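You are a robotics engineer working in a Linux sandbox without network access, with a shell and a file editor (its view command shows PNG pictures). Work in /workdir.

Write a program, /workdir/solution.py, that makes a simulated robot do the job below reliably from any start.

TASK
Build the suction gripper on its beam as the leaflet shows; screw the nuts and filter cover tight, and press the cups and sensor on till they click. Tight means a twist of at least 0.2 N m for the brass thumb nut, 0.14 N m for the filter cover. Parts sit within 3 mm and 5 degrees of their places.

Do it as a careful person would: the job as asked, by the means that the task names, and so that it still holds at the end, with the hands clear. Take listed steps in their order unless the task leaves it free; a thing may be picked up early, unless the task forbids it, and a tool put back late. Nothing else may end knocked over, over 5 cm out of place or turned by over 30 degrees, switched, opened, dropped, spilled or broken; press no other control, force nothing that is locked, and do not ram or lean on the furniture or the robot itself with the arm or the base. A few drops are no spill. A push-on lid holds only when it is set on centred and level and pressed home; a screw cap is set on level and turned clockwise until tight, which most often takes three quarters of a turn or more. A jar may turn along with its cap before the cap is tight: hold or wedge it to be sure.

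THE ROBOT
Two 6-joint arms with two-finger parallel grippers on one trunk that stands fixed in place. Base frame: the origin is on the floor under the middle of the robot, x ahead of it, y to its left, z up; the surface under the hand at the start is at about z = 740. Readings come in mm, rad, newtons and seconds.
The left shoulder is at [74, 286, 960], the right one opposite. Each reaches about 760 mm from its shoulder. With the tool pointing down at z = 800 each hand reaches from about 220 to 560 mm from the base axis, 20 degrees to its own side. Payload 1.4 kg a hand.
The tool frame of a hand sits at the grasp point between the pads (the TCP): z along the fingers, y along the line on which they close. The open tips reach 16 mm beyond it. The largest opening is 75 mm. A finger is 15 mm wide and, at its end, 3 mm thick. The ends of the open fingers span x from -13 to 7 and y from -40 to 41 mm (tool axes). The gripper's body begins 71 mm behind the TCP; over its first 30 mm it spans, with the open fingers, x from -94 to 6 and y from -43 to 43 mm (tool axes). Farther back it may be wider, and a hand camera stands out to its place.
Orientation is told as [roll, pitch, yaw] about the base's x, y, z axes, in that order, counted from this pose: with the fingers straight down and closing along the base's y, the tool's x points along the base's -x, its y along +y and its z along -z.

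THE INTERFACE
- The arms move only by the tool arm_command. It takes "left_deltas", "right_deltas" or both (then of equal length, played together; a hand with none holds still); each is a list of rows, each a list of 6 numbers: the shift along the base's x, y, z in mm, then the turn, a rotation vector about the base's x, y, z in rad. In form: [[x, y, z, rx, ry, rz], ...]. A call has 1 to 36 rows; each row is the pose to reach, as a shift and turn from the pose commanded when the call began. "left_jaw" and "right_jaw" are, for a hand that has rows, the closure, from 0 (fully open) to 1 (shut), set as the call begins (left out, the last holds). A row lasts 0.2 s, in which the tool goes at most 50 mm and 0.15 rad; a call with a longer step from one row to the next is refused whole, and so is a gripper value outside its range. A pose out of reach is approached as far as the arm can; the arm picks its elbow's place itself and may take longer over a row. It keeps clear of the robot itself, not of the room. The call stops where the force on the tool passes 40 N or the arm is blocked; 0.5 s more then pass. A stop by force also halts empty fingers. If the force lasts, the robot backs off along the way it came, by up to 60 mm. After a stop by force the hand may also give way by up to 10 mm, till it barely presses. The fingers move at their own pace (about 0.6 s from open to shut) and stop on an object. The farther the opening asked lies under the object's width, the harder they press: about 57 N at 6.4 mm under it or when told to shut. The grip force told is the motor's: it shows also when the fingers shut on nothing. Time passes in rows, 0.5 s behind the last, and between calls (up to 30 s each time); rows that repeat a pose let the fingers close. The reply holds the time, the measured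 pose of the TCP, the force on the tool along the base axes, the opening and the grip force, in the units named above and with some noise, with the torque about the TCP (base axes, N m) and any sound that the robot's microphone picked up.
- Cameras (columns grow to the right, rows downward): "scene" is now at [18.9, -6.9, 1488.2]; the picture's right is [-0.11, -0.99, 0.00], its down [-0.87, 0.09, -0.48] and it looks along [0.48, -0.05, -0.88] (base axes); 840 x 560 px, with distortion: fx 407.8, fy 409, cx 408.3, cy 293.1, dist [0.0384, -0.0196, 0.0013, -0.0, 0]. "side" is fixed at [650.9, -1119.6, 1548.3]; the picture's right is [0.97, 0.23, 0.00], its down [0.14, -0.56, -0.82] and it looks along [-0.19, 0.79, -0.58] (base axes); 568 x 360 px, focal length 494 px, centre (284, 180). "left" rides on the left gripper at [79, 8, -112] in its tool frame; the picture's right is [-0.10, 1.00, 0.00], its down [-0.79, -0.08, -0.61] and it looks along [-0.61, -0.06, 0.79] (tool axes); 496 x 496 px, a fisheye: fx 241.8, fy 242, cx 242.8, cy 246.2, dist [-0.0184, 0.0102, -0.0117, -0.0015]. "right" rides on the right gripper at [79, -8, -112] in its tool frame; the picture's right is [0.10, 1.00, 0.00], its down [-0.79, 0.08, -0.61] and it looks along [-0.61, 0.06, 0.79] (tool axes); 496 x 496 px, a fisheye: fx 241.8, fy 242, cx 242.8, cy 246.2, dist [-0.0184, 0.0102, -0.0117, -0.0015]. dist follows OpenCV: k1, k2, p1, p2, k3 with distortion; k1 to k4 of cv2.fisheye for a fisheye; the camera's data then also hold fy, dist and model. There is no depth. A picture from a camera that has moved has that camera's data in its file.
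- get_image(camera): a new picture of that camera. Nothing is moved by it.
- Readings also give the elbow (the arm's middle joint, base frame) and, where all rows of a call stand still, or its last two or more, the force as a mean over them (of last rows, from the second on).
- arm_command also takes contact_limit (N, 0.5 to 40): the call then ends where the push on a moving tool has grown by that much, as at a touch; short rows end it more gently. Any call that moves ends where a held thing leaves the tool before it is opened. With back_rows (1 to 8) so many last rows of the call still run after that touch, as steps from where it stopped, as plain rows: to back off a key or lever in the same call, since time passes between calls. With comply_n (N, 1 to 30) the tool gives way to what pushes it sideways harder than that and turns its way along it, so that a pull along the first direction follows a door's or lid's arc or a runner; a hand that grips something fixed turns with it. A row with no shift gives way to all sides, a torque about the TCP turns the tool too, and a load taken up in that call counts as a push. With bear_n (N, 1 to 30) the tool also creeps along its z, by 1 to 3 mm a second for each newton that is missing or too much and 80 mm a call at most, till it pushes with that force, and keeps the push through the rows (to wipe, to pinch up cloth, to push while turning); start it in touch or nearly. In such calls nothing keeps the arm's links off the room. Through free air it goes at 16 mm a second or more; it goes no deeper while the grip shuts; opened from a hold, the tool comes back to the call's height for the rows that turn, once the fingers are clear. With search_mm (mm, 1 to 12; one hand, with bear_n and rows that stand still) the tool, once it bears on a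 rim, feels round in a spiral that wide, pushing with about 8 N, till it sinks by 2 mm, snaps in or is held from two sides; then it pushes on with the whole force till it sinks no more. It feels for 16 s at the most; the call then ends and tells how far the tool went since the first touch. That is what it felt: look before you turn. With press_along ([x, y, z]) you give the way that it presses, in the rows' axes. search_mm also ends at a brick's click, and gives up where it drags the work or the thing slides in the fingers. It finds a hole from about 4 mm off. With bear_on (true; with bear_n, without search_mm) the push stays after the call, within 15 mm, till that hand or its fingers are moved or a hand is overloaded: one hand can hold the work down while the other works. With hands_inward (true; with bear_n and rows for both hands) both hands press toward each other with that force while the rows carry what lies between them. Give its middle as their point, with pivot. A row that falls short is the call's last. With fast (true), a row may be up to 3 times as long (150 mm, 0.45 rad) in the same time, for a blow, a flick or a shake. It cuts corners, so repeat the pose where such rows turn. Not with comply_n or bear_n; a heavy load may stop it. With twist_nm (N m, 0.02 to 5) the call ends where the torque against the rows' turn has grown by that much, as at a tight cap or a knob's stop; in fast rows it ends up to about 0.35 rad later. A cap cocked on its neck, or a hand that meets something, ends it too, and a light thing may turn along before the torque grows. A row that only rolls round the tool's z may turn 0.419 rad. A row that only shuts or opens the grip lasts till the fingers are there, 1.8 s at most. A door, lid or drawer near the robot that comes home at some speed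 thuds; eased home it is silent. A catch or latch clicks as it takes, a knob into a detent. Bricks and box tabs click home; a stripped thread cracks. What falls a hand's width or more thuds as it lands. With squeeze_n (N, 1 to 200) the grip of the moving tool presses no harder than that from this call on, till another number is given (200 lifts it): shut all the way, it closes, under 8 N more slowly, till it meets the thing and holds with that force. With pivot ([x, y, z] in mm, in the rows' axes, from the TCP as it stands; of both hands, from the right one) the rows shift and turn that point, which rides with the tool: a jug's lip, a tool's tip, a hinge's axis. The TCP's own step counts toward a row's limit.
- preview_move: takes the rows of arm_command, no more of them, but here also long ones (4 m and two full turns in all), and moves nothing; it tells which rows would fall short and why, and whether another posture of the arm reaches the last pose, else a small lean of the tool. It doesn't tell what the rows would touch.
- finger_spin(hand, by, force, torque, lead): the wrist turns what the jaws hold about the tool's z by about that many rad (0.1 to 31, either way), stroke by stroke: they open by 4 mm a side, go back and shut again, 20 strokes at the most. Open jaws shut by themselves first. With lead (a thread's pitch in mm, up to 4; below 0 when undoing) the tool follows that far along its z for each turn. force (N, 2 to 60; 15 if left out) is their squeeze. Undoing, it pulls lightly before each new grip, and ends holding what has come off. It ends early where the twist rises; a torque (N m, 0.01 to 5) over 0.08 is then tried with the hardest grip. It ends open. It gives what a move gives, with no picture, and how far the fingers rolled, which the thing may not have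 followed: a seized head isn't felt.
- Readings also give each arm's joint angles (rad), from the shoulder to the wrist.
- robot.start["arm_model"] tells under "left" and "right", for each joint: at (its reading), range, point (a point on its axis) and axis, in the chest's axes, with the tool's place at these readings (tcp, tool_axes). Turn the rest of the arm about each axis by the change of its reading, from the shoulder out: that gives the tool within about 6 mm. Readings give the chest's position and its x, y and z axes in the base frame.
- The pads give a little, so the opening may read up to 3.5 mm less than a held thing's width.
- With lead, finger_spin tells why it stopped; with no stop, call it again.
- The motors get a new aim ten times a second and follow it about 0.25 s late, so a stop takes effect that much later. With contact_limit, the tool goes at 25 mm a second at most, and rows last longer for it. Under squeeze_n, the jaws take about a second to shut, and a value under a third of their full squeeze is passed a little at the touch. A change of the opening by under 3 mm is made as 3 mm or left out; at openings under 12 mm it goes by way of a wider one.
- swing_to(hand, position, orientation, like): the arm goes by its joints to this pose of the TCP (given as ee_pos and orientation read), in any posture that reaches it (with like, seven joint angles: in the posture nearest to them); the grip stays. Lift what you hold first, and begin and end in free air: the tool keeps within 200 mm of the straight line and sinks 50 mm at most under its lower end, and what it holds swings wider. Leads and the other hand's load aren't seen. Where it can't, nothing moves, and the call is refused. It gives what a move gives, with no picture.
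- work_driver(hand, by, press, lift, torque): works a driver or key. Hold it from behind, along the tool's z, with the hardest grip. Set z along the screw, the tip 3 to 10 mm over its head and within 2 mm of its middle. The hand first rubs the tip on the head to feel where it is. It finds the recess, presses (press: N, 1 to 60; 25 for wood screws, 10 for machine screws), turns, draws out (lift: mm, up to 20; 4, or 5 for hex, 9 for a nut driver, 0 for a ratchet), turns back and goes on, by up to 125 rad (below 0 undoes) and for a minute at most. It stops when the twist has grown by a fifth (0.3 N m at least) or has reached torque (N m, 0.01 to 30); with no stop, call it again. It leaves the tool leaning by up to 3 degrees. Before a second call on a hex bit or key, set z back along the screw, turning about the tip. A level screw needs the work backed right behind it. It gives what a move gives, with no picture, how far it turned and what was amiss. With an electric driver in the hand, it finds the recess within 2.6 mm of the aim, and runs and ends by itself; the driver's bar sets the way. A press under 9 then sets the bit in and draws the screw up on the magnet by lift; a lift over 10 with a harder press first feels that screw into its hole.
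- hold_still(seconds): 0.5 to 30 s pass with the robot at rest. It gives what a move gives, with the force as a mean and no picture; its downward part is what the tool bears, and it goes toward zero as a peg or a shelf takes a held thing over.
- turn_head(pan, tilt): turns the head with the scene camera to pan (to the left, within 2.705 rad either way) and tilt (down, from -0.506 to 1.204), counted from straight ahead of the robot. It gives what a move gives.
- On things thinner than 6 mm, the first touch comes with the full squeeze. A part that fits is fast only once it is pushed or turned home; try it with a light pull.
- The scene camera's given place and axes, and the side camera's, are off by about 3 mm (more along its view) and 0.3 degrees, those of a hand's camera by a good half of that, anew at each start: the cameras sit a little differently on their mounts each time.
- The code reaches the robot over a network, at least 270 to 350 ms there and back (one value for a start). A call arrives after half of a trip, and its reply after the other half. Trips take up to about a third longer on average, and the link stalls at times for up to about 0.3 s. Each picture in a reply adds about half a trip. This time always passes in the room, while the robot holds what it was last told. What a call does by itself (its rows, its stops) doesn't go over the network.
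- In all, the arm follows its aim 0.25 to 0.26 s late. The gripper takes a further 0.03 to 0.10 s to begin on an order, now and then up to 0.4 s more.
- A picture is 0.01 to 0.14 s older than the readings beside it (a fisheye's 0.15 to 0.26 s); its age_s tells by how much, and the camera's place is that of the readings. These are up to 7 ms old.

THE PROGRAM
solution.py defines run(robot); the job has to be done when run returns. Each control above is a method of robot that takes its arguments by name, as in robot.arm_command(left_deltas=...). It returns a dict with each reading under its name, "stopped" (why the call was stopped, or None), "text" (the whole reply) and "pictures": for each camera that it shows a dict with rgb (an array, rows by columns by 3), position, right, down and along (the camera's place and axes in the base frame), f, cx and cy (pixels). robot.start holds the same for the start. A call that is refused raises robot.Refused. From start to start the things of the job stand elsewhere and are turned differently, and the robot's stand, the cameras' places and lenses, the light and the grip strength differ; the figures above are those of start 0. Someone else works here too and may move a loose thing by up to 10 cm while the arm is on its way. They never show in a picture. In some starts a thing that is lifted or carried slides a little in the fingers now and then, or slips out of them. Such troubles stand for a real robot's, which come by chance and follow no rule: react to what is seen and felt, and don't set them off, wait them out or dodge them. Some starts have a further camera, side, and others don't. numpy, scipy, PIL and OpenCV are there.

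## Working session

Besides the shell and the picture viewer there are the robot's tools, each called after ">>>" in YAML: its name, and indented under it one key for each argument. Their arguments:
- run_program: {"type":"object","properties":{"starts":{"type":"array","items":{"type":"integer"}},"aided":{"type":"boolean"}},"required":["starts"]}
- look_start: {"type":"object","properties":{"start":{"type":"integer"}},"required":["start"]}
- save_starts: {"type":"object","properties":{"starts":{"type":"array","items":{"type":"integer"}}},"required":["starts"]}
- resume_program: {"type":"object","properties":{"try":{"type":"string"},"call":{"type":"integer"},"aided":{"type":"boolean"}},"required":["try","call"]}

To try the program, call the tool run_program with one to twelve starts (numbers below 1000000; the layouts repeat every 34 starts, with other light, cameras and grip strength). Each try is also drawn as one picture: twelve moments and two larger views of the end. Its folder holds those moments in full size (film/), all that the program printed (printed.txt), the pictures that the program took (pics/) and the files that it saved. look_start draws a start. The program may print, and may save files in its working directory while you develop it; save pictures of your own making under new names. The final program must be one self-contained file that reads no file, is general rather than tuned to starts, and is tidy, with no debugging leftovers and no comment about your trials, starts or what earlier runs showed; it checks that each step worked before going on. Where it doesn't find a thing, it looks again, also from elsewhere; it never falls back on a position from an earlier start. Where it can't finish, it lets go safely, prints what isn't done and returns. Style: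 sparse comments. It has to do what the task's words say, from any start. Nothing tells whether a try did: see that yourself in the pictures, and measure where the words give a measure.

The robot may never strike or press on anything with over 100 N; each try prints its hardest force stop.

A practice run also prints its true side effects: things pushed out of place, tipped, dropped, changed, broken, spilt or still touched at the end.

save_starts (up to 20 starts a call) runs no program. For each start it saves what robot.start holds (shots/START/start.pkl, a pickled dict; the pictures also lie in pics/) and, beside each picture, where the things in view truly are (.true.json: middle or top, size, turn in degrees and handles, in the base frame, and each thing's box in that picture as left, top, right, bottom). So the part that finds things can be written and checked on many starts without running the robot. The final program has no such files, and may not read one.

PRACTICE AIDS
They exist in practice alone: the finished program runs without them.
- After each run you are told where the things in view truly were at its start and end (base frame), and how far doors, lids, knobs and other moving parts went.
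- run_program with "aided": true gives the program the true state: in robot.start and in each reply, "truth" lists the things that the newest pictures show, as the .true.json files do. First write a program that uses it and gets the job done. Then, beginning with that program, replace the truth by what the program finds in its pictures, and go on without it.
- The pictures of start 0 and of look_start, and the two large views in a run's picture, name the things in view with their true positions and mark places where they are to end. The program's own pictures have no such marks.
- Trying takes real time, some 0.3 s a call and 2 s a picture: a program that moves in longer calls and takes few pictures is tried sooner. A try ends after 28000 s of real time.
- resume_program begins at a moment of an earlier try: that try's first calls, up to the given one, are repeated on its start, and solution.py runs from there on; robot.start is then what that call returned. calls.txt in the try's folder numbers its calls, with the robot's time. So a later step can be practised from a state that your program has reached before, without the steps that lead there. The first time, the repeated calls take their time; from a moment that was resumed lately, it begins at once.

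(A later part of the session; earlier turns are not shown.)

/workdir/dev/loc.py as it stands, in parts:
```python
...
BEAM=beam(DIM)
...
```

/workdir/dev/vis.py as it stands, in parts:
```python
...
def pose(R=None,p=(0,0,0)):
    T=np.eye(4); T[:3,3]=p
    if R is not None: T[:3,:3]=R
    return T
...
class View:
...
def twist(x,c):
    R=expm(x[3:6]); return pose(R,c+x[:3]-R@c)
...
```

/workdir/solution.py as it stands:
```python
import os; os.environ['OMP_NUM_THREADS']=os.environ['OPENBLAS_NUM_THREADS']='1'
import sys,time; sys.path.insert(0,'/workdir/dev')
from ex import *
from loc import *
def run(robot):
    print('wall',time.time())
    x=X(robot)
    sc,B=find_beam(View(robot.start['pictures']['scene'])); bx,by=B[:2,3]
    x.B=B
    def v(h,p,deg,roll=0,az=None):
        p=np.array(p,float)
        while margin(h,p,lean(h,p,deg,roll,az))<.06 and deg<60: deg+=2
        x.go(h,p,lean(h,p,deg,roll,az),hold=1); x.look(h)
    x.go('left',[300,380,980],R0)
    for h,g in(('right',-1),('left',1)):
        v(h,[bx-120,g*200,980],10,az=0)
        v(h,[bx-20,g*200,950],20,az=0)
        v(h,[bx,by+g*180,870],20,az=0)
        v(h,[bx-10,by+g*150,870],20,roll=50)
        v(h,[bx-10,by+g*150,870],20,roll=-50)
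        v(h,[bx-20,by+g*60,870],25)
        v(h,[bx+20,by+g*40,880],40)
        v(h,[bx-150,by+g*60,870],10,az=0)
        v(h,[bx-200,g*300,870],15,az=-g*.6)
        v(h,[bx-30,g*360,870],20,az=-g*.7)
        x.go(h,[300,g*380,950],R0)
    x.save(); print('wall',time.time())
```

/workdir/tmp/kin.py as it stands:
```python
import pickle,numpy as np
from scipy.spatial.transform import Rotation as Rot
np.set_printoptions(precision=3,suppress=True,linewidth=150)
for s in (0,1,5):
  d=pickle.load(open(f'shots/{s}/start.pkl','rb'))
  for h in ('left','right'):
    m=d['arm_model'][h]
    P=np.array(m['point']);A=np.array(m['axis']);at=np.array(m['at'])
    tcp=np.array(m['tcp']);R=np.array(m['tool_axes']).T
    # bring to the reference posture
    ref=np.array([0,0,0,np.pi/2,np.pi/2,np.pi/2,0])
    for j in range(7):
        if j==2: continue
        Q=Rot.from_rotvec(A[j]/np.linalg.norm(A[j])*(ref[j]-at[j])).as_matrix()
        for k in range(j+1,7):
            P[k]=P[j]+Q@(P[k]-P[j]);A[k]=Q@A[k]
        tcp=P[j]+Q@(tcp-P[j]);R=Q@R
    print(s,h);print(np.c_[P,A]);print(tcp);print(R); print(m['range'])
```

>>> run_program:
  starts: [1,3,4,12]

```text
start 1: the program ran to its end; ended at 66 s after 43 calls; force stops 0; side effects: none; picture: runs/007_start1/film.png
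truly, at the start (base frame, mm): blue cross arm middle [514.0, -31.0, 763.0], turned -178.0 degrees; blue cross arm middle [419.0, 131.0, 763.0], turned -162.0 degrees; blue cross arm middle [398.0, 334.0, 763.0], turned 12.0 degrees; blue cross arm middle [487.0, 295.0, 763.0], turned 9.0 degrees; white filter element middle [488.0, -379.0, 751.0], turned 97.0 degrees; brass thumb nut middle [459.0, 430.0, 747.0], turned 150.0 degrees; red suction cup middle [522.0, -171.0, 751.0], turned 0.0 degrees; red suction cup middle [722.0, -211.0, 751.0], turned 75.0 degrees; brass thumb nut middle [668.0, 77.0, 747.0], turned 35.0 degrees; red suction cup middle [369.0, -166.0, 750.0], turned -97.0 degrees; red suction cup middle [550.0, -371.0, 751.0], turned 163.0 degrees; brass thumb nut middle [734.0, 343.0, 747.0], turned -167.0 degrees; red suction cup middle [654.0, 17.0, 751.0], turned -164.0 degrees; red suction cup middle [383.0, -92.0, 759.0], turned 167.0 degrees; brass thumb nut middle [509.0, 154.0, 747.0], turned -98.0 degrees; red suction cup middle [359.0, 107.0, 751.0], turned -169.0 degrees
truly, at the end (base frame, mm): blue cross arm middle [514.0, -31.0, 763.0], turned -178.0 degrees; blue cross arm middle [419.0, 131.0, 763.0], turned -162.0 degrees; blue cross arm middle [398.0, 334.0, 763.0], turned 12.0 degrees; blue cross arm middle [487.0, 295.0, 763.0], turned 9.0 degrees; white filter element middle [488.0, -379.0, 751.0], turned 97.0 degrees; brass thumb nut middle [459.0, 430.0, 747.0], turned 150.0 degrees; red suction cup middle [522.0, -171.0, 751.0], turned 0.0 degrees; red suction cup middle [722.0, -211.0, 751.0], turned 75.0 degrees; brass thumb nut middle [668.0, 77.0, 747.0], turned 35.0 degrees; red suction cup middle [369.0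, -166.0, 750.0], turned -97.0 degrees; red suction cup middle [550.0, -371.0, 751.0], turned 163.0 degrees; brass thumb nut middle [734.0, 343.0, 747.0], turned -167.0 degrees; red suction cup middle [654.0, 17.0, 751.0], turned -164.0 degrees; red suction cup middle [383.0, -92.0, 759.0], turned 167.0 degrees; brass thumb nut middle [509.0, 154.0, 747.0], turned -98.0 degrees; red suction cup middle [359.0, 107.0, 751.0], turned -169.0 degrees
ight err [-1.7  8.9  4.2] [ 1.5 -1.2 -0. ] F [-5.9, -0.6, -2.5] [0.07, -0.04, -0.03] op 75.1 0.0 None []
t 6.3 right err [-10.8   6.8   1.5] [1.5 1.1 0.5] F [-6.1, -0.8, -1.1] [0.03, 0.01, -0.04] op 75.1 0.1 None []
t 8.7 right err [-10.6  -2.2   1.6] [0.6 1.8 1. ] F [-3.8, -1.5, -1.3] [0.0, 0.09, 0.04] op 75.1 0.1 None []
t 12.4 right err [ -4.3  -9.9 -21.4] [-2.1  2.8 -1.7] F [5.4, 1.4, -0.5] [-0.07, 0.01, -0.06] op 75.1 0.0 None []
MARGIN -1 [ 583.50986617 -116.84356875  870.        ]
t 16.9 right err [-10.   -2.4 -23. ] [-2.5  3.4  1.2] F [7.7, 1.8, -0.5] [-0.06, 0.11, 0.03] op 75.1 0.1 None []
t 20.2 right err [ 5.  -0.1 14.3] [ 1.4 -1.8 -1.4] F [-5.7, -3.5, -1.7] [-0.01, -0.04, -0.05] op 75.1 0.0 None []
t 22.4 right err [ -1.4  -3.5 -13.2] [-0.8  1.8 -0.8] F [8.0, 3.2, 1.3] [-0.03, 0.1, -0.03] op 75.1 0.0 None []
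t 25.3 right err [  4.8   2.9 -15.7] [0.4 0.7 0.6] F [6.3, 4.1, 0.4] [0.07, -0.02, 0.0] op 75.1 0.1 None []
t 28.4 right err [-3.3 -2.7 -6.9] [-1.2  2.1 -1.3] F [3.7, 0.9, -0.4] [-0.04, 0.06, -0.03] op 75.1 0.1 None []
t 31.1 right err [3.6 0.1 7.3] [-1.2 -1.6 -0.7] F [-5.6, 0.7, -0.6] [-0.05, -0.02, -0.03] op 75.1 0.1 None []
t 34.1 right err [12.1 -0.1 -3.1] [ 1.  -1.5  2.1] F [2.0, 0.3, 1.1] [0.02, -0.1, 0.06] op 75.1 0.1 None []
t 36.6 left err [-0.1 -2.3  2.1] [-0.9 -1.1 -1. ] F [-5.5, 1.2, -3.2] [-0.02, -0.06, -0.04] op 75.1 0.2 None []
t 39.0 left err [-4.8 -5.9  6.4] [-1.3  0.5  0.2] F [-7.1, 1.8, -1.8] [-0.04, 0.0, 0.05] op 75.1 0.1 None []
t 41.3 left err [-2.2 -4.9 10.6] [-0.5 -0.3  0.5] F [1.0, 0.0, 0.6] [-0.02, 0.08, -0.01] op 75.1 0.0 None []
t 44.3 left err [ -4.8   0.2 -17.6] [ 1.7  2.2 -1.1] F [7.4, -1.7, -0.2] [0.07, 0.01, -0.02] op 75.1 0.0 None []
t 48.9 left err [ -5.7   1.6 -18.2] [-0.4  2.9  1.1] F [6.8, -2.3, -0.3] [-0.04, 0.1, 0.01] op 75.1 0.0 None []
t 51.7 left err [-5.2  5.   5.6] [ 0.9  0.6 -0.9] F [-4.5, 1.6, 0.0] [0.07, 0.04, 0.0] op 75.1 0.0 None []
t 54.0 left err [ -4.9   5.5 -19.9] [ 1.6  2.6 -0.1] F [5.4, -3.0, 0.6] [0.04, 0.05, 0.0] op 75.1 0.1 None []
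t 56.8 left err [  5.1  -1.5 -10.8] [-0.5  0.3 -0.9] F [4.2, -1.7, 0.3] [-0.02, -0.02, -0.05] op 75.1 0.1 None []
t 59.6 left err [-3.5  5.1 -3.5] [0.8 1.9 1.8] F [3.1, 0.7, 0.2] [0.06, 0.08, 0.07] op 75.1 0.1 None []
t 62.3 left err [2.4 3.6 8. ] [ 1.3 -1.6  1.2] F [-6.1, -1.0, -0.6] [0.02, -0.07, 0.05] op 75.1 0.1 None []
t 65.3 left err [10.4  0.5 -3. ] [-0.8 -1.5 -1.8] F [2.9, 1.6, 1.0] [-0.05, -0.07, -0.04] op 75.1 0.0 None []
wall 1798121748.790481

start 3: the program ran to its end; ended at 64 s after 43 calls; force stops 0; side effects: none; picture: runs/007_start3/film.png
truly, at the start (base frame, mm): blue cross arm middle [319.0, 26.0, 763.0], turned -93.0 degrees; blue cross arm middle [246.0, 227.0, 763.0], turned 0.0 degrees; blue cross arm middle [341.0, 411.0, 763.0], turned 54.0 degrees; blue cross arm middle [372.0, 165.0, 763.0], turned 173.0 degrees; white filter element middle [628.0, -279.0, 751.0], turned 45.0 degrees; brass thumb nut middle [595.0, 183.0, 747.0], turned -11.0 degrees; red suction cup middle [276.0, 110.0, 751.0], turned -133.0 degrees; red suction cup middle [403.0, -259.0, 751.0], turned 106.0 degrees; brass thumb nut middle [608.0, 278.0, 747.0], turned -85.0 degrees; red suction cup middle [302.0, -285.0, 751.0], turned -91.0 degrees; red suction cup middle [431.0, 21.0, 751.0], turned 18.0 degrees; brass thumb nut middle [296.0, 236.0, 747.0], turned 52.0 degrees; red suction cup middle [323.0, 89.0, 751.0], turned -110.0 degrees; red suction cup middle [259.0, -236.0, 751.0], turned 86.0 degrees; brass thumb nut middle [389.0, 321.0, 747.0], turned 94.0 degrees; red suction cup middle [419.0, -143.0, 751.0], turned -137.0 degrees
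truly, at the end (base frame, mm): blue cross arm middle [319.0, 26.0, 763.0], turned -93.0 degrees; blue cross arm middle [246.0, 227.0, 763.0], turned 0.0 degrees; blue cross arm middle [341.0, 411.0, 763.0], turned 54.0 degrees; blue cross arm middle [372.0, 165.0, 763.0], turned 173.0 degrees; white filter element middle [628.0, -279.0, 751.0], turned 45.0 degrees; brass thumb nut middle [595.0, 183.0, 747.0], turned -11.0 degrees; red suction cup middle [276.0, 110.0, 751.0], turned -133.0 degrees; red suction cup middle [403.0, -259.0, 751.0], turned 106.0 degrees; brass thumb nut middle [608.0, 278.0, 747.0], turned -85.0 degrees; red suction cup middle [302.0, -285.0, 751.0], turned -91.0 degrees; red suction cup middle [431.0, 21.0, 751.0], turned 18.0 degrees; brass thumb nut middle [296.0, 236.0, 747.0], turned 52.0 degrees; red suction cup middle [323.0, 89.0, 751.0], turned -110.0 degrees; red suction cup middle [259.0, -236.0, 751.0], turned 86.0 degrees; brass thumb nut middle [389.0, 321.0, 747.0], turned 94.0 degrees; red suction cup middle [419.0, -143.0, 751.0], turned -137.0 degrees
 [-2.3, 0.0, -1.7] [-0.02, 0.01, 0.05] op 75.2 0.0 None []
t 4.8 right err [-10.4   2.1   1.4] [ 0.6  1.4 -0.5] F [-2.9, -0.1, -0.1] [0.01, 0.07, -0.02] op 75.2 0.0 None []
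t 7.0 right err [-10.1   3.9   1.3] [0.9 1.6 0. ] F [-2.9, -0.3, -0.1] [0.02, 0.13, -0.02] op 75.2 0.1 None []
t 9.2 right err [-4.  -2.7  7.8] [0.5 0.6 1.1] F [-2.3, -1.2, 1.2] [0.0, 0.05, 0.06] op 75.2 0.1 None []
t 12.8 right err [ -1.3  -7.4 -10.2] [-1.5  1.4 -2. ] F [4.0, 1.5, -0.2] [-0.06, 0.01, -0.06] op 75.2 0.1 None []
t 17.3 right err [-3.2 -1.8 -9.8] [-1.9  1.4  1.5] F [3.1, 1.1, 0.2] [-0.07, 0.02, 0.03] op 75.2 0.0 None []
t 20.5 right err [-6.4 -5.3  6.1] [ 0.4  1.  -1.2] F [-3.5, -3.2, -0.8] [0.0, 0.05, -0.05] op 75.2 0.0 None []
t 22.8 right err [-3.9 -0.2 -6.2] [-0.3  1.8 -0.3] F [2.5, 2.0, 0.3] [0.03, 0.05, -0.06] op 75.2 0.1 None []
t 25.7 right err [ 6.   1.8 -9.8] [-0.   0.2  1.1] F [3.7, 4.0, 0.0] [0.06, -0.03, 0.05] op 75.2 0.1 None []
t 28.8 right err [ 0.8 -1.5 -0.3] [-1.   1.  -1.7] F [2.6, 0.2, 0.6] [-0.05, 0.02, -0.05] op 75.2 0.1 None []
t 31.5 right err [0.4 0.6 5.2] [-1.2 -1.  -0.9] F [-4.0, 1.2, 0.1] [-0.03, 0.01, -0.07] op 75.2 0.0 None []
t 34.1 right err [12.2  2.2 -2.6] [ 0.7 -1.8  2.7] F [2.4, 0.4, 1.4] [-0.01, -0.09, 0.01] op 75.2 0.0 None []
t 36.2 left err [-12.7   0.5   0.1] [-0.7  1.8 -1.2] F [-3.6, 1.2, -2.1] [-0.05, 0.05, -0.07] op 75.2 0.0 None []
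t 38.3 left err [-13.   -4.5   0.9] [-0.9  2.  -0.1] F [-4.1, 0.5, -1.8] [-0.05, 0.1, 0.03] op 75.2 0.1 None []
t 40.5 left err [-2.8 -5.  11.3] [-0.6 -0.3  0.3] F [-0.6, -1.0, 0.5] [-0.02, 0.07, 0.05] op 75.2 0.0 None []
t 43.2 left err [ -5.3   1.3 -11.2] [ 1.9  2.1 -1. ] F [5.0, -0.3, 0.9] [0.08, 0.04, -0.02] op 75.2 0.1 None []
t 47.6 left err [-2.  -0.5 -7.6] [-1.   2.1  1.1] F [3.8, -1.6, -0.5] [-0.07, 0.06, 0.05] op 75.2 0.1 None []
t 50.4 left err [-9.   9.4  1.5] [ 1.1  1.2 -0.5] F [-4.3, 2.4, -0.7] [0.05, 0.05, -0.05] op 75.2 0.1 None []
t 52.6 left err [-0.4  5.2 -2.1] [0.9 1.1 0.1] F [1.9, -1.1, 0.8] [0.05, 0.07, -0.02] op 75.2 0.1 None []
t 55.4 left err [ 6.9 -3.3 -6.3] [-0.8 -0.3 -0.7] F [3.5, -2.3, -0.4] [-0.05, -0.07, -0.04] op 75.2 0.0 None []
t 58.3 left err [ 0.7  1.5 -0.5] [0.9 0.7 1.1] F [3.2, 0.3, 0.0] [0.0, 0.05, 0.06] op 75.2 0.0 None []
t 60.9 left err [1.4 1.6 4.7] [ 1.3 -1.4  1. ] F [-4.4, -1.2, -0.2] [0.08, -0.08, 0.04] op 75.2 0.0 None []
t 63.5 left err [14.9 -1.2 -2. ] [-0.8 -2.1 -2.1] F [2.3, -0.2, 0.1] [-0.05, -0.11, 0.01] op 75.2 0.1 None []
wall 1798121748.7566233

start 4: the program ran to its end; ended at 63 s after 43 calls; force stops 0; side effects: none; picture: runs/007_start4/film.png
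truly, at the start (base frame, mm): blue cross arm middle [331.0, 90.0, 763.0], turned 11.0 degrees; blue cross arm middle [472.0, -75.0, 763.0], turned 2.0 degrees; blue cross arm middle [411.0, 380.0, 763.0], turned 89.0 degrees; blue cross arm middle [368.0, 270.0, 763.0], turned 8.0 degrees; white filter element middle [536.0, -279.0, 748.0], turned -7.0 degrees; brass thumb nut middle [405.0, -25.0, 747.0], turned -76.0 degrees; red suction cup middle [649.0, -170.0, 751.0], turned -12.0 degrees; red suction cup middle [298.0, -268.0, 751.0], turned -122.0 degrees; brass thumb nut middle [545.0, 405.0, 747.0], turned -72.0 degrees; red suction cup middle [386.0, -391.0, 751.0], turned 138.0 degrees; red suction cup middle [386.0, 40.0, 751.0], turned -27.0 degrees; brass thumb nut middle [427.0, 253.0, 747.0], turned -139.0 degrees; red suction cup middle [439.0, -288.0, 751.0], turned -142.0 degrees; red suction cup middle [464.0, -232.0, 751.0], turned 125.0 degrees; brass thumb nut middle [439.0, 322.0, 747.0], turned -5.0 degrees; red suction cup middle [466.0, 116.0, 751.0], turned -155.0 degrees
truly, at the end (base frame, mm): blue cross arm middle [331.0, 90.0, 763.0], turned 11.0 degrees; blue cross arm middle [472.0, -75.0, 763.0], turned 2.0 degrees; blue cross arm middle [411.0, 380.0, 763.0], turned 89.0 degrees; blue cross arm middle [368.0, 270.0, 763.0], turned 8.0 degrees; white filter element middle [536.0, -279.0, 748.0], turned -7.0 degrees; brass thumb nut middle [405.0, -25.0, 747.0], turned -76.0 degrees; red suction cup middle [649.0, -170.0, 751.0], turned -12.0 degrees; red suction cup middle [298.0, -268.0, 751.0], turned -122.0 degrees; brass thumb nut middle [545.0, 405.0, 747.0], turned -72.0 degrees; red suction cup middle [386.0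, -391.0, 751.0], turned 138.0 degrees; red suction cup middle [386.0, 40.0, 751.0], turned -27.0 degrees; brass thumb nut middle [427.0, 253.0, 747.0], turned -139.0 degrees; red suction cup middle [439.0, -288.0, 751.0], turned -142.0 degrees; red suction cup middle [464.0, -232.0, 751.0], turned 125.0 degrees; brass thumb nut middle [439.0, 322.0, 747.0], turned -5.0 degrees; red suction cup middle [466.0, 116.0, 751.0], turned -155.0 degrees
.06] op 75.1 0.0 None []
t 5.1 right err [-11.6   1.7   1.5] [ 0.6  1.4 -0.5] F [-3.1, -0.3, -1.7] [0.02, 0.04, 0.01] op 75.1 0.1 None []
t 7.3 right err [-10.6   3.8   3.2] [ 0.8  1.4 -0. ] F [-5.5, 0.0, -1.9] [0.05, 0.07, 0.0] op 75.1 0.1 None []
t 9.6 right err [-1.1  5.5 13.7] [ 1.  -0.4  0.1] F [0.1, -0.7, 1.1] [0.04, 0.09, -0.04] op 75.1 0.0 None []
t 12.9 right err [ -2.6  -5.7 -14.6] [-1.3  2.2 -1.5] F [5.3, 1.7, -0.2] [-0.05, 0.01, -0.07] op 75.1 0.1 None []
t 17.3 right err [ -5.3  -1.  -15.5] [-1.8  2.5  1.1] F [3.6, 0.7, 0.8] [-0.08, 0.04, 0.04] op 75.1 0.0 None []
t 20.4 right err [-7.8 -2.6  2.3] [ 0.3  1.4 -0.8] F [-4.4, -2.1, -0.4] [0.03, 0.05, -0.02] op 75.1 0.1 None []
t 22.6 right err [ -3.1  -1.5 -10.8] [ 0.   2.2 -0.5] F [3.7, 1.1, 0.2] [0.01, 0.02, -0.01] op 75.1 0.1 None []
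t 25.3 right err [  5.4   2.1 -10.7] [-0.   0.3  0.5] F [4.0, 1.8, -0.6] [0.0, -0.02, 0.05] op 75.1 0.0 None []
t 28.1 right err [-0.3 -2.1 -2.6] [-0.8  1.4 -1.6] F [3.2, -0.8, -0.1] [-0.03, 0.02, -0.04] op 75.1 0.0 None []
t 30.7 right err [-0.7  0.1  5.6] [-0.9 -1.3 -0.6] F [-5.1, 0.2, -1.2] [-0.03, -0.06, -0.05] op 75.1 0.1 None []
t 33.3 right err [12.1  1.1 -2.2] [ 0.8 -1.5  2.1] F [2.7, -0.5, 0.7] [0.03, -0.08, 0.03] op 75.1 0.0 None []
t 35.5 left err [-8.4 -1.9  3.3] [-0.6  0.9 -1.2] F [-3.9, 1.6, -1.4] [-0.06, 0.06, -0.08] op 75.1 0.0 None []
t 37.7 left err [-10.7  -5.5   4.7] [-1.   1.3 -0.1] F [-5.0, 1.0, -3.0] [-0.07, 0.09, 0.04] op 75.1 0.0 None []
t 40.0 left err [-0.9  0.1 13.3] [-0.8 -0.  -1.1] F [0.4, -0.7, 1.1] [-0.02, 0.06, -0.11] op 75.1 0.0 None []
t 42.6 left err [ -5.7   2.3 -17.3] [ 2.3  2.3 -1.2] F [5.9, -2.7, -0.4] [0.08, 0.06, -0.03] op 75.1 0.0 None []
t 47.0 left err [ -6.3   2.1 -15.9] [-0.1  3.   1.4] F [4.3, -2.1, -0.6] [-0.05, 0.08, 0.04] op 75.1 0.0 None []
t 49.7 left err [-5.5  8.2  6.8] [ 1.1  0.5 -0.9] F [-4.5, 3.6, -0.8] [0.1, 0.06, -0.02] op 75.1 0.1 None []
t 52.0 left err [ -3.4   5.1 -15.3] [ 1.9  1.9 -0.3] F [3.7, -2.0, -0.2] [0.09, 0.04, -0.01] op 75.1 0.0 None []
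t 54.9 left err [  5.4  -2.  -12.6] [-0.1  0.3 -1.1] F [3.8, -1.8, -0.5] [-0.05, -0.03, -0.03] op 75.1 0.0 None []
t 57.9 left err [-3.2  2.3 -4.1] [1.  2.  1.9] F [3.8, 0.3, 0.4] [0.05, 0.06, 0.06] op 75.1 0.1 None []
t 60.4 left err [-5.2 -8.4  5.3] [-0.   0.6  2.5] F [-5.1, -3.4, 0.1] [0.38, -0.03, 0.42] op 75.1 0.0 None []
t 63.0 left err [12.9  0.2 -3. ] [-0.8 -1.9 -2.3] F [2.3, 0.2, 1.1] [-0.03, -0.14, -0.03] op 75.1 0.1 None []
wall 1798121748.2284212

start 12: the program ran to its end; ended at 64 s after 43 calls; force stops 0; side effects: none; picture: runs/007_start12/film.png
truly, at the start (base frame, mm): blue cross arm middle [530.0, 146.0, 763.0], turned -3.0 degrees; blue cross arm middle [330.0, 96.0, 763.0], turned -30.0 degrees; blue cross arm middle [236.0, 281.0, 763.0], turned -7.0 degrees; blue cross arm middle [361.0, 424.0, 763.0], turned 82.0 degrees; white filter element middle [522.0, -42.0, 751.0], turned -41.0 degrees; brass thumb nut middle [255.0, 141.0, 747.0], turned -111.0 degrees; red suction cup middle [505.0, 43.0, 751.0], turned 149.0 degrees; red suction cup middle [371.0, -198.0, 751.0], turned -11.0 degrees; brass thumb nut middle [558.0, 340.0, 747.0], turned -80.0 degrees; red suction cup middle [360.0, -50.0, 751.0], turned 172.0 degrees; red suction cup middle [226.0, 71.0, 751.0], turned 127.0 degrees; brass thumb nut middle [293.0, 272.0, 747.0], turned 98.0 degrees; red suction cup middle [467.0, -343.0, 751.0], turned -130.0 degrees; red suction cup middle [314.0, -329.0, 751.0], turned 74.0 degrees; brass thumb nut middle [345.0, 217.0, 747.0], turned -46.0 degrees; red suction cup middle [375.0, -361.0, 751.0], turned -174.0 degrees
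truly, at the end (base frame, mm): blue cross arm middle [530.0, 146.0, 763.0], turned -3.0 degrees; blue cross arm middle [330.0, 96.0, 763.0], turned -30.0 degrees; blue cross arm middle [236.0, 281.0, 763.0], turned -7.0 degrees; blue cross arm middle [361.0, 424.0, 763.0], turned 82.0 degrees; white filter element middle [522.0, -42.0, 751.0], turned -41.0 degrees; brass thumb nut middle [255.0, 141.0, 747.0], turned -111.0 degrees; red suction cup middle [505.0, 43.0, 751.0], turned 149.0 degrees; red suction cup middle [371.0, -198.0, 751.0], turned -11.0 degrees; brass thumb nut middle [558.0, 340.0, 747.0], turned -80.0 degrees; red suction cup middle [360.0, -50.0, 751.0], turned 172.0 degrees; red suction cup middle [226.0, 71.0, 751.0], turned 127.0 degrees; brass thumb nut middle [293.0, 272.0, 747.0], turned 98.0 degrees; red suction cup middle [467.0, -343.0, 751.0], turned -130.0 degrees; red suction cup middle [314.0, -329.0, 751.0], turned 74.0 degrees; brass thumb nut middle [345.0, 217.0, 747.0], turned -46.0 degrees; red suction cup middle [375.0, -361.0, 751.0], turned -174.0 degrees
 1.8] F [-3.2, -1.4, -0.9] [0.02, -0.04, 0.03] op 75.0 0.0 None []
t 4.6 right err [-4.1  5.5 -2.4] [ 0.6  1.9 -0.5] F [1.9, 1.7, 1.2] [0.03, 0.07, -0.05] op 75.0 0.1 None []
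t 6.8 right err [-10.6   1.4  -0.7] [ 1.   1.9 -0.1] F [-3.1, 0.0, -0.6] [0.02, 0.08, -0.03] op 75.0 0.2 None []
t 9.1 right err [-1.5  1.3 10.6] [1.  0.1 0.8] F [0.0, -0.4, 0.8] [0.03, 0.05, 0.02] op 75.0 0.0 None []
t 12.9 right err [ 0.5 -5.7 -1.3] [-1.   0.3 -1.9] F [2.7, 0.7, 1.3] [-0.07, 0.04, -0.04] op 75.0 0.0 None []
t 17.3 right err [-1.5 -3.2 -6. ] [-1.8  0.7  0.8] F [2.0, 1.5, -0.4] [-0.1, 0.03, 0.02] op 75.0 0.0 None []
t 20.7 right err [-5.9 -2.9  3.4] [ 0.6  1.3 -0.9] F [-3.0, -2.1, -0.5] [0.0, 0.05, -0.05] op 75.0 0.0 None []
t 22.9 right err [-4.3  4.5 -2. ] [0.3 1.7 0.5] F [1.3, 1.3, 1.2] [0.0, 0.12, 0.02] op 75.0 0.0 None []
t 26.0 right err [ 4.8  3.5 -6.7] [-0.2 -0.1  0.7] F [3.2, 1.2, 0.0] [0.05, -0.03, 0.03] op 75.0 0.1 None []
t 29.0 right err [ 5.2 -3.2  2. ] [-1.2 -1.  -1.9] F [2.2, 0.3, 0.1] [-0.05, -0.03, -0.08] op 75.0 0.0 None []
t 31.7 right err [-3.9 -0.9  1.4] [-1.2 -0.1 -0.9] F [-3.6, 1.0, -1.0] [-0.06, 0.02, -0.02] op 75.0 0.0 None []
t 34.3 right err [ 4.5  3.7 -9.5] [1.5 0.  2.2] F [-0.1, 0.1, -1.8] [0.06, -0.1, 0.01] op 75.0 0.0 None []
t 36.5 left err [-9.1 -0.5 -3.4] [-0.4  1.8 -1.1] F [-2.6, 1.6, -1.2] [-0.04, 0.07, -0.02] op 75.0 0.0 None []
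t 38.8 left err [-10.9  -3.9  -1.8] [-1.   1.5  0. ] F [-2.8, -0.1, -1.3] [-0.05, 0.06, 0.01] op 75.0 0.1 None []
t 41.1 left err [-1.3 -5.3  8.2] [-0.9 -0.2  0.2] F [0.0, -2.2, 2.5] [-0.02, 0.05, 0.02] op 75.0 0.0 None []
t 43.7 left err [-3.3  1.5 -8.2] [ 2.   1.5 -0.9] F [1.9, -0.8, -0.6] [0.06, 0.09, 0.0] op 75.0 0.1 None []
t 48.2 left err [-3.1 -0.6 -7. ] [-0.6  2.2  1. ] F [2.7, -0.8, -0.2] [-0.05, 0.06, 0.02] op 75.0 0.1 None []
t 51.0 left err [-6.1  8.4  2.4] [ 1.3  0.3 -0.5] F [-3.1, 3.1, 0.6] [0.06, 0.05, -0.01] op 75.0 0.1 None []
t 53.2 left err [-0.7  3.2 -0.3] [1.1 0.4 0.1] F [1.2, -1.1, 0.4] [0.03, 0.04, 0.01] op 75.0 0.1 None []
t 56.0 left err [ 4.7 -3.5 -5.7] [-0.4  0.2 -0.7] F [2.3, -1.6, -0.3] [-0.05, -0.02, -0.02] op 75.0 0.1 None []
t 58.9 left err [5.9 2.2 2.5] [ 1.  -0.8  1.6] F [2.2, 0.0, -0.6] [0.07, -0.03, 0.04] op 75.0 0.1 None []
t 61.6 left err [ 0.5 -0.6  4.8] [ 1.2 -1.   0.9] F [-2.0, -1.2, -0.3] [0.03, -0.05, 0.09] op 75.0 0.0 None []
t 64.3 left err [  4.2  -3.3 -11.7] [-1.7  0.  -2.1] F [-0.8, 0.7, -1.2] [-0.01, -0.12, -0.01] op 75.0 0.2 None []
wall 1798121747.7489572
```

```bash
cd /workdir; for r in $(ls runs | tail -4); do echo $r; grep -E "wall|MARG|stopped|row" runs/$r/printed.txt; done
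```

```text
007_start1
wall 1798121674.6907678
MARGIN -1 [ 583.50986617 -116.84356875  870.        ]
wall 1798121748.790481
007_start12
wall 1798121674.739126
wall 1798121747.7489572
007_start3
wall 1798121674.6579766
wall 1798121748.7566233
007_start4
wall 1798121676.31813
wall 1798121748.2284212
```

```bash
cd /workdir; cat > tmp/c1.py <<'E'
import sys;sys.path.insert(0,'dev')
from loc import *
import pickle,time
np.set_printoptions(precision=1,suppress=True,linewidth=170)
rng=np.random.default_rng(0)
Bs=pickle.load(open('tmp/beams.pkl','rb'))
for s in map(int,sys.argv[1:]):
    L=pickle.load(open(f'runs/007_start{s}/log.pkl','rb'))
    TB=pose(None,[*Bs[s][:2,3],740]);sc=[(BEAM,TB)];out=[];prev=np.zeros(6)
    for i,l in enumerate(L):
        v=View(l['pic'],l['state'],l['cam']);c=v.C[:3,3];best=None
        for k in range(40):
            r=fit(v,sc,[0],lambda x:twist(x,c),[15,15,15,.1,.1,.1],[16,12,8,6,4,3,2,2],x=np.r_[rng.normal(0,4,3),rng.normal(0,.04,3)] if k else prev)
            if best is None or r['score']>best['score']: best=r
            if best['score']>.8 or (k>8 and best['score']>.7): break
        prev=best['x']
        print(s,i,l['cam'],k,round(best['score'],2),best['x'][:3],np.degrees(best['x'][3:]))
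        out.append(dict(h=l['cam'],q=v.q,C0=v.C,C=inv(best['D'])@v.C,H=best['H'],score=best['score'],B=TB,state=l['state']))
    pickle.dump(out,open(f'tmp/cal{s}.pkl','wb'))
E
export OMP_NUM_THREADS=1 OPENBLAS_NUM_THREADS=1; (python3 tmp/c1.py 1 3 > tmp/o1 & python3 tmp/c1.py 4 12 > tmp/o2; wait); head -20 tmp/o1; cat tmp/o1 tmp/o2 | awk '{printf "%s ",$5} NR%20==0{print ""}'
```

```text
1 0 right 1 0.86 [-7.3 -2.1 -0.4] [ 1.7 -3.5 -3.8]
1 1 right 0 0.84 [-3.6 -0.9  5.6] [ 2.3 -5.1 -3.9]
1 2 right 0 0.82 [-3.   4.8  5.5] [ 2.7 -4.9 -3.7]
1 3 right 9 0.74 [-11.2   0.4   5.6] [ 2.8 -3.8 -3.6]
1 4 right 0 0.84 [-6.3  0.8 -2.2] [ 2.1 -1.2 -3.9]
1 5 right 20 0.79 [-5.8  7.8  6.3] [ 3.9 -3.  -3.3]
1 6 right 9 0.76 [-10.9   4.8   2.2] [ 4.  -1.5 -3. ]
1 7 right 4 0.83 [-13.2   5.6   3.1] [ 3.4 -3.9 -3.7]
1 8 right 2 0.83 [-8.6 -4.9  4.2] [ 0.8 -3.1 -3.5]
1 9 right 0 0.86 [-6.7 -6.2  0.2] [ 0.7 -2.3 -3.6]
1 10 left 0 0.85 [-2.1 -9.  -6.1] [-1.  -1.2  2.8]
1 11 left 0 0.83 [  0.6 -10.5  -1.6] [-1.2 -1.1  3. ]
1 12 left 0 0.81 [ 1.5 -9.6 -2. ] [-1.3 -1.   2.9]
1 13 left 1 0.8 [ 5.  -6.5  1.2] [-1.8 -1.   2.9]
1 14 left 2 0.85 [ -5.  -11.3  -0.2] [-0.6 -0.7  2.6]
1 15 left 0 0.81 [ -2.4 -11.8  -2.2] [-2.  -0.8  2.5]
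1 16 left 9 0.79 [ -1.4 -13.    1.9] [-2.5 -0.4  2.2]
1 17 left 0 0.82 [ -2.1 -15.   -1.2] [-0.9 -1.   3.1]
1 18 left 0 0.85 [ -3.5  -6.8 -11.4] [-1.1 -1.7  1.8]
1 19 left 0 0.86 [-3.6 -9.9 -1.7] [-0.7  0.1  2.7]
0.86 0.84 0.82 0.74 0.84 0.79 0.76 0.83 0.83 0.86 0.85 0.83 0.81 0.8 0.85 0.81 0.79 0.82 0.85 0.86 
0.86 0.84 0.84 0.76 0.84 0.8 0.79 0.84 0.85 0.92 0.67 0.74 0.8 0.84 0.8 0.73 0.71 0.76 0.65 0.79 
0.71 0.73 0.69 0.76 0.65 0.71 0.68 0.62 0.62 0.67 0.86 0.81 0.81 0.8 0.81 0.83 0.8 0.77 0.77 0.83 
0.82 0.85 0.82 0.77 0.8 0.67 0.64 0.55 0.75 0.91 0.83 0.84 0.81 0.8 0.81 0.79 0.78 0.77 0.76 0.82 
```

```bash
cd /workdir; ls; ls dev tmp runs; wc -l dev/*.py solution.py; cat dev/kin.py
```

```text
dev
pics
runs
shots
solution.py
start0
tmp
dev:
__pycache__
ba.py
cam.py
ex.py
kin.py
loc.py
mod.py
show.py
vis.py

runs:
002_start1
004_start0
005_start0
006_start0
007_start1
007_start12
007_start3
007_start4

tmp:
a.png
b.png
ba0.pkl
beams.pkl
c1.py
cal1.pkl
cal12.pkl
cal3.pkl
cal4.pkl
cam.py
kin.py
lf.py
o.py
o1
o2
surv.py
surv0.png
surv18.png
surv2.py
surv27.png
surv9.png
t1.py
t2.py
t3.py
tr.py
views0.pkl
z.py
   63 dev/ba.py
   20 dev/cam.py
   35 dev/ex.py
   50 dev/kin.py
   31 dev/loc.py
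   34 dev/mod.py
   18 dev/show.py
  227 dev/vis.py
   27 solution.py
  505 total
import numpy as np
from scipy.spatial.transform import Rotation as Rot
R0 = np.diag([-1., 1., -1.])
LO = np.array([-2.583, -1.536, 0.035, -1.536, 0.035, -2.059])
HI = np.array([3.019, 2.059, 3.054, 1.536, 3.107, 2.059])
def rx(a): c,s=np.cos(a),np.sin(a); return np.array([[1,0,0],[0,c,-s],[0,s,c]])
def ry(a): c,s=np.cos(a),np.sin(a); return np.array([[c,0,s],[0,1,0],[-s,0,c]])
def rz(a): c,s=np.cos(a),np.sin(a); return np.array([[c,-s,0],[s,c,0],[0,0,1]])
def rot(rpy): return rz(rpy[2])@ry(rpy[1])@rx(rpy[0])@R0
def rpy(R): return Rot.from_matrix(R@R0).as_euler('xyz')
SG={'left':-1.,'right':1.}
def fk(h,q):
    s=SG[h]
    R=rz(s*q[0]); p=np.array([60,-300*s,960.])+R@[20,0,0]
    R=R@ry(q[1]); p=p+R@[0,0,264]
    R=R@ry(q[2]-np.pi/2); p=p+R@[245,0,60]
    R=R@ry(q[3]-np.pi/2); p=p+R@[0,0,-74]
    R=R@rx(-s*(q[4]-np.pi/2))@rz(-s*q[5])
    return p+R@[-44,0,-166.3],R@R0
L2=np.hypot(245,60);B2=np.arctan2(60,245)
def ik(h,p,R):
    s=SG[h]
    W=p-R@[44,0,166.3]-[60,-300*s,960]
    a=np.arctan2(W[1],W[0]); M=rz(-a)@R@R0
    phi=np.arctan2(M[0,2],M[2,2]); b=np.arcsin(-np.clip(M[1,2],-1,1)); c=np.arctan2(M[1,0],M[1,1])
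    u=np.hypot(W[0],W[1])-20+74*np.sin(phi); v=W[2]+74*np.cos(phi)
    d=np.hypot(u,v)
    k=(264**2+L2**2-d*d)/(2*264*L2)
    if abs(k)>1: return None
    e=np.arccos(k)
    q2=np.arctan2(u,v)-np.arccos(np.clip((264**2+d*d-L2**2)/(2*264*d),-1,1))
    q3=np.pi-e+B2
    return np.array([s*a,q2,q3,phi-q2-q3+np.pi,np.pi/2-s*b,-s*c])
def margin(h,p,R):
    q=ik(h,np.asarray(p,float),R)
    if q is None: return -1
    return min((q-LO).min(),(HI-q).min(),q[2]-B2)
if __name__=='__main__':
    import pickle
    d=pickle.load(open('/workdir/shots/0/start.pkl','rb'))
    for h in SG:
        q=np.delete(d[h+'_joint angles'],2); p,R=fk(h,q)
        print(p,d[h+'_ee_pos'],rpy(R),d[h+'_orientation'],ik(h,p,R)-q)
    for z in (755,800,850,900):
      for roll in (0,1.0,1.57,1.95):
        out=[]
        for lean in range(0,70,10):
            rs=[r for r in range(150,850,2) if margin('right',[60+r,-300,z],ry(-np.radians(lean))@rz(roll)@R0)>0.03]
            out.append((rs[0],rs[-1]) if rs else None)
        print(z,roll,out)
```

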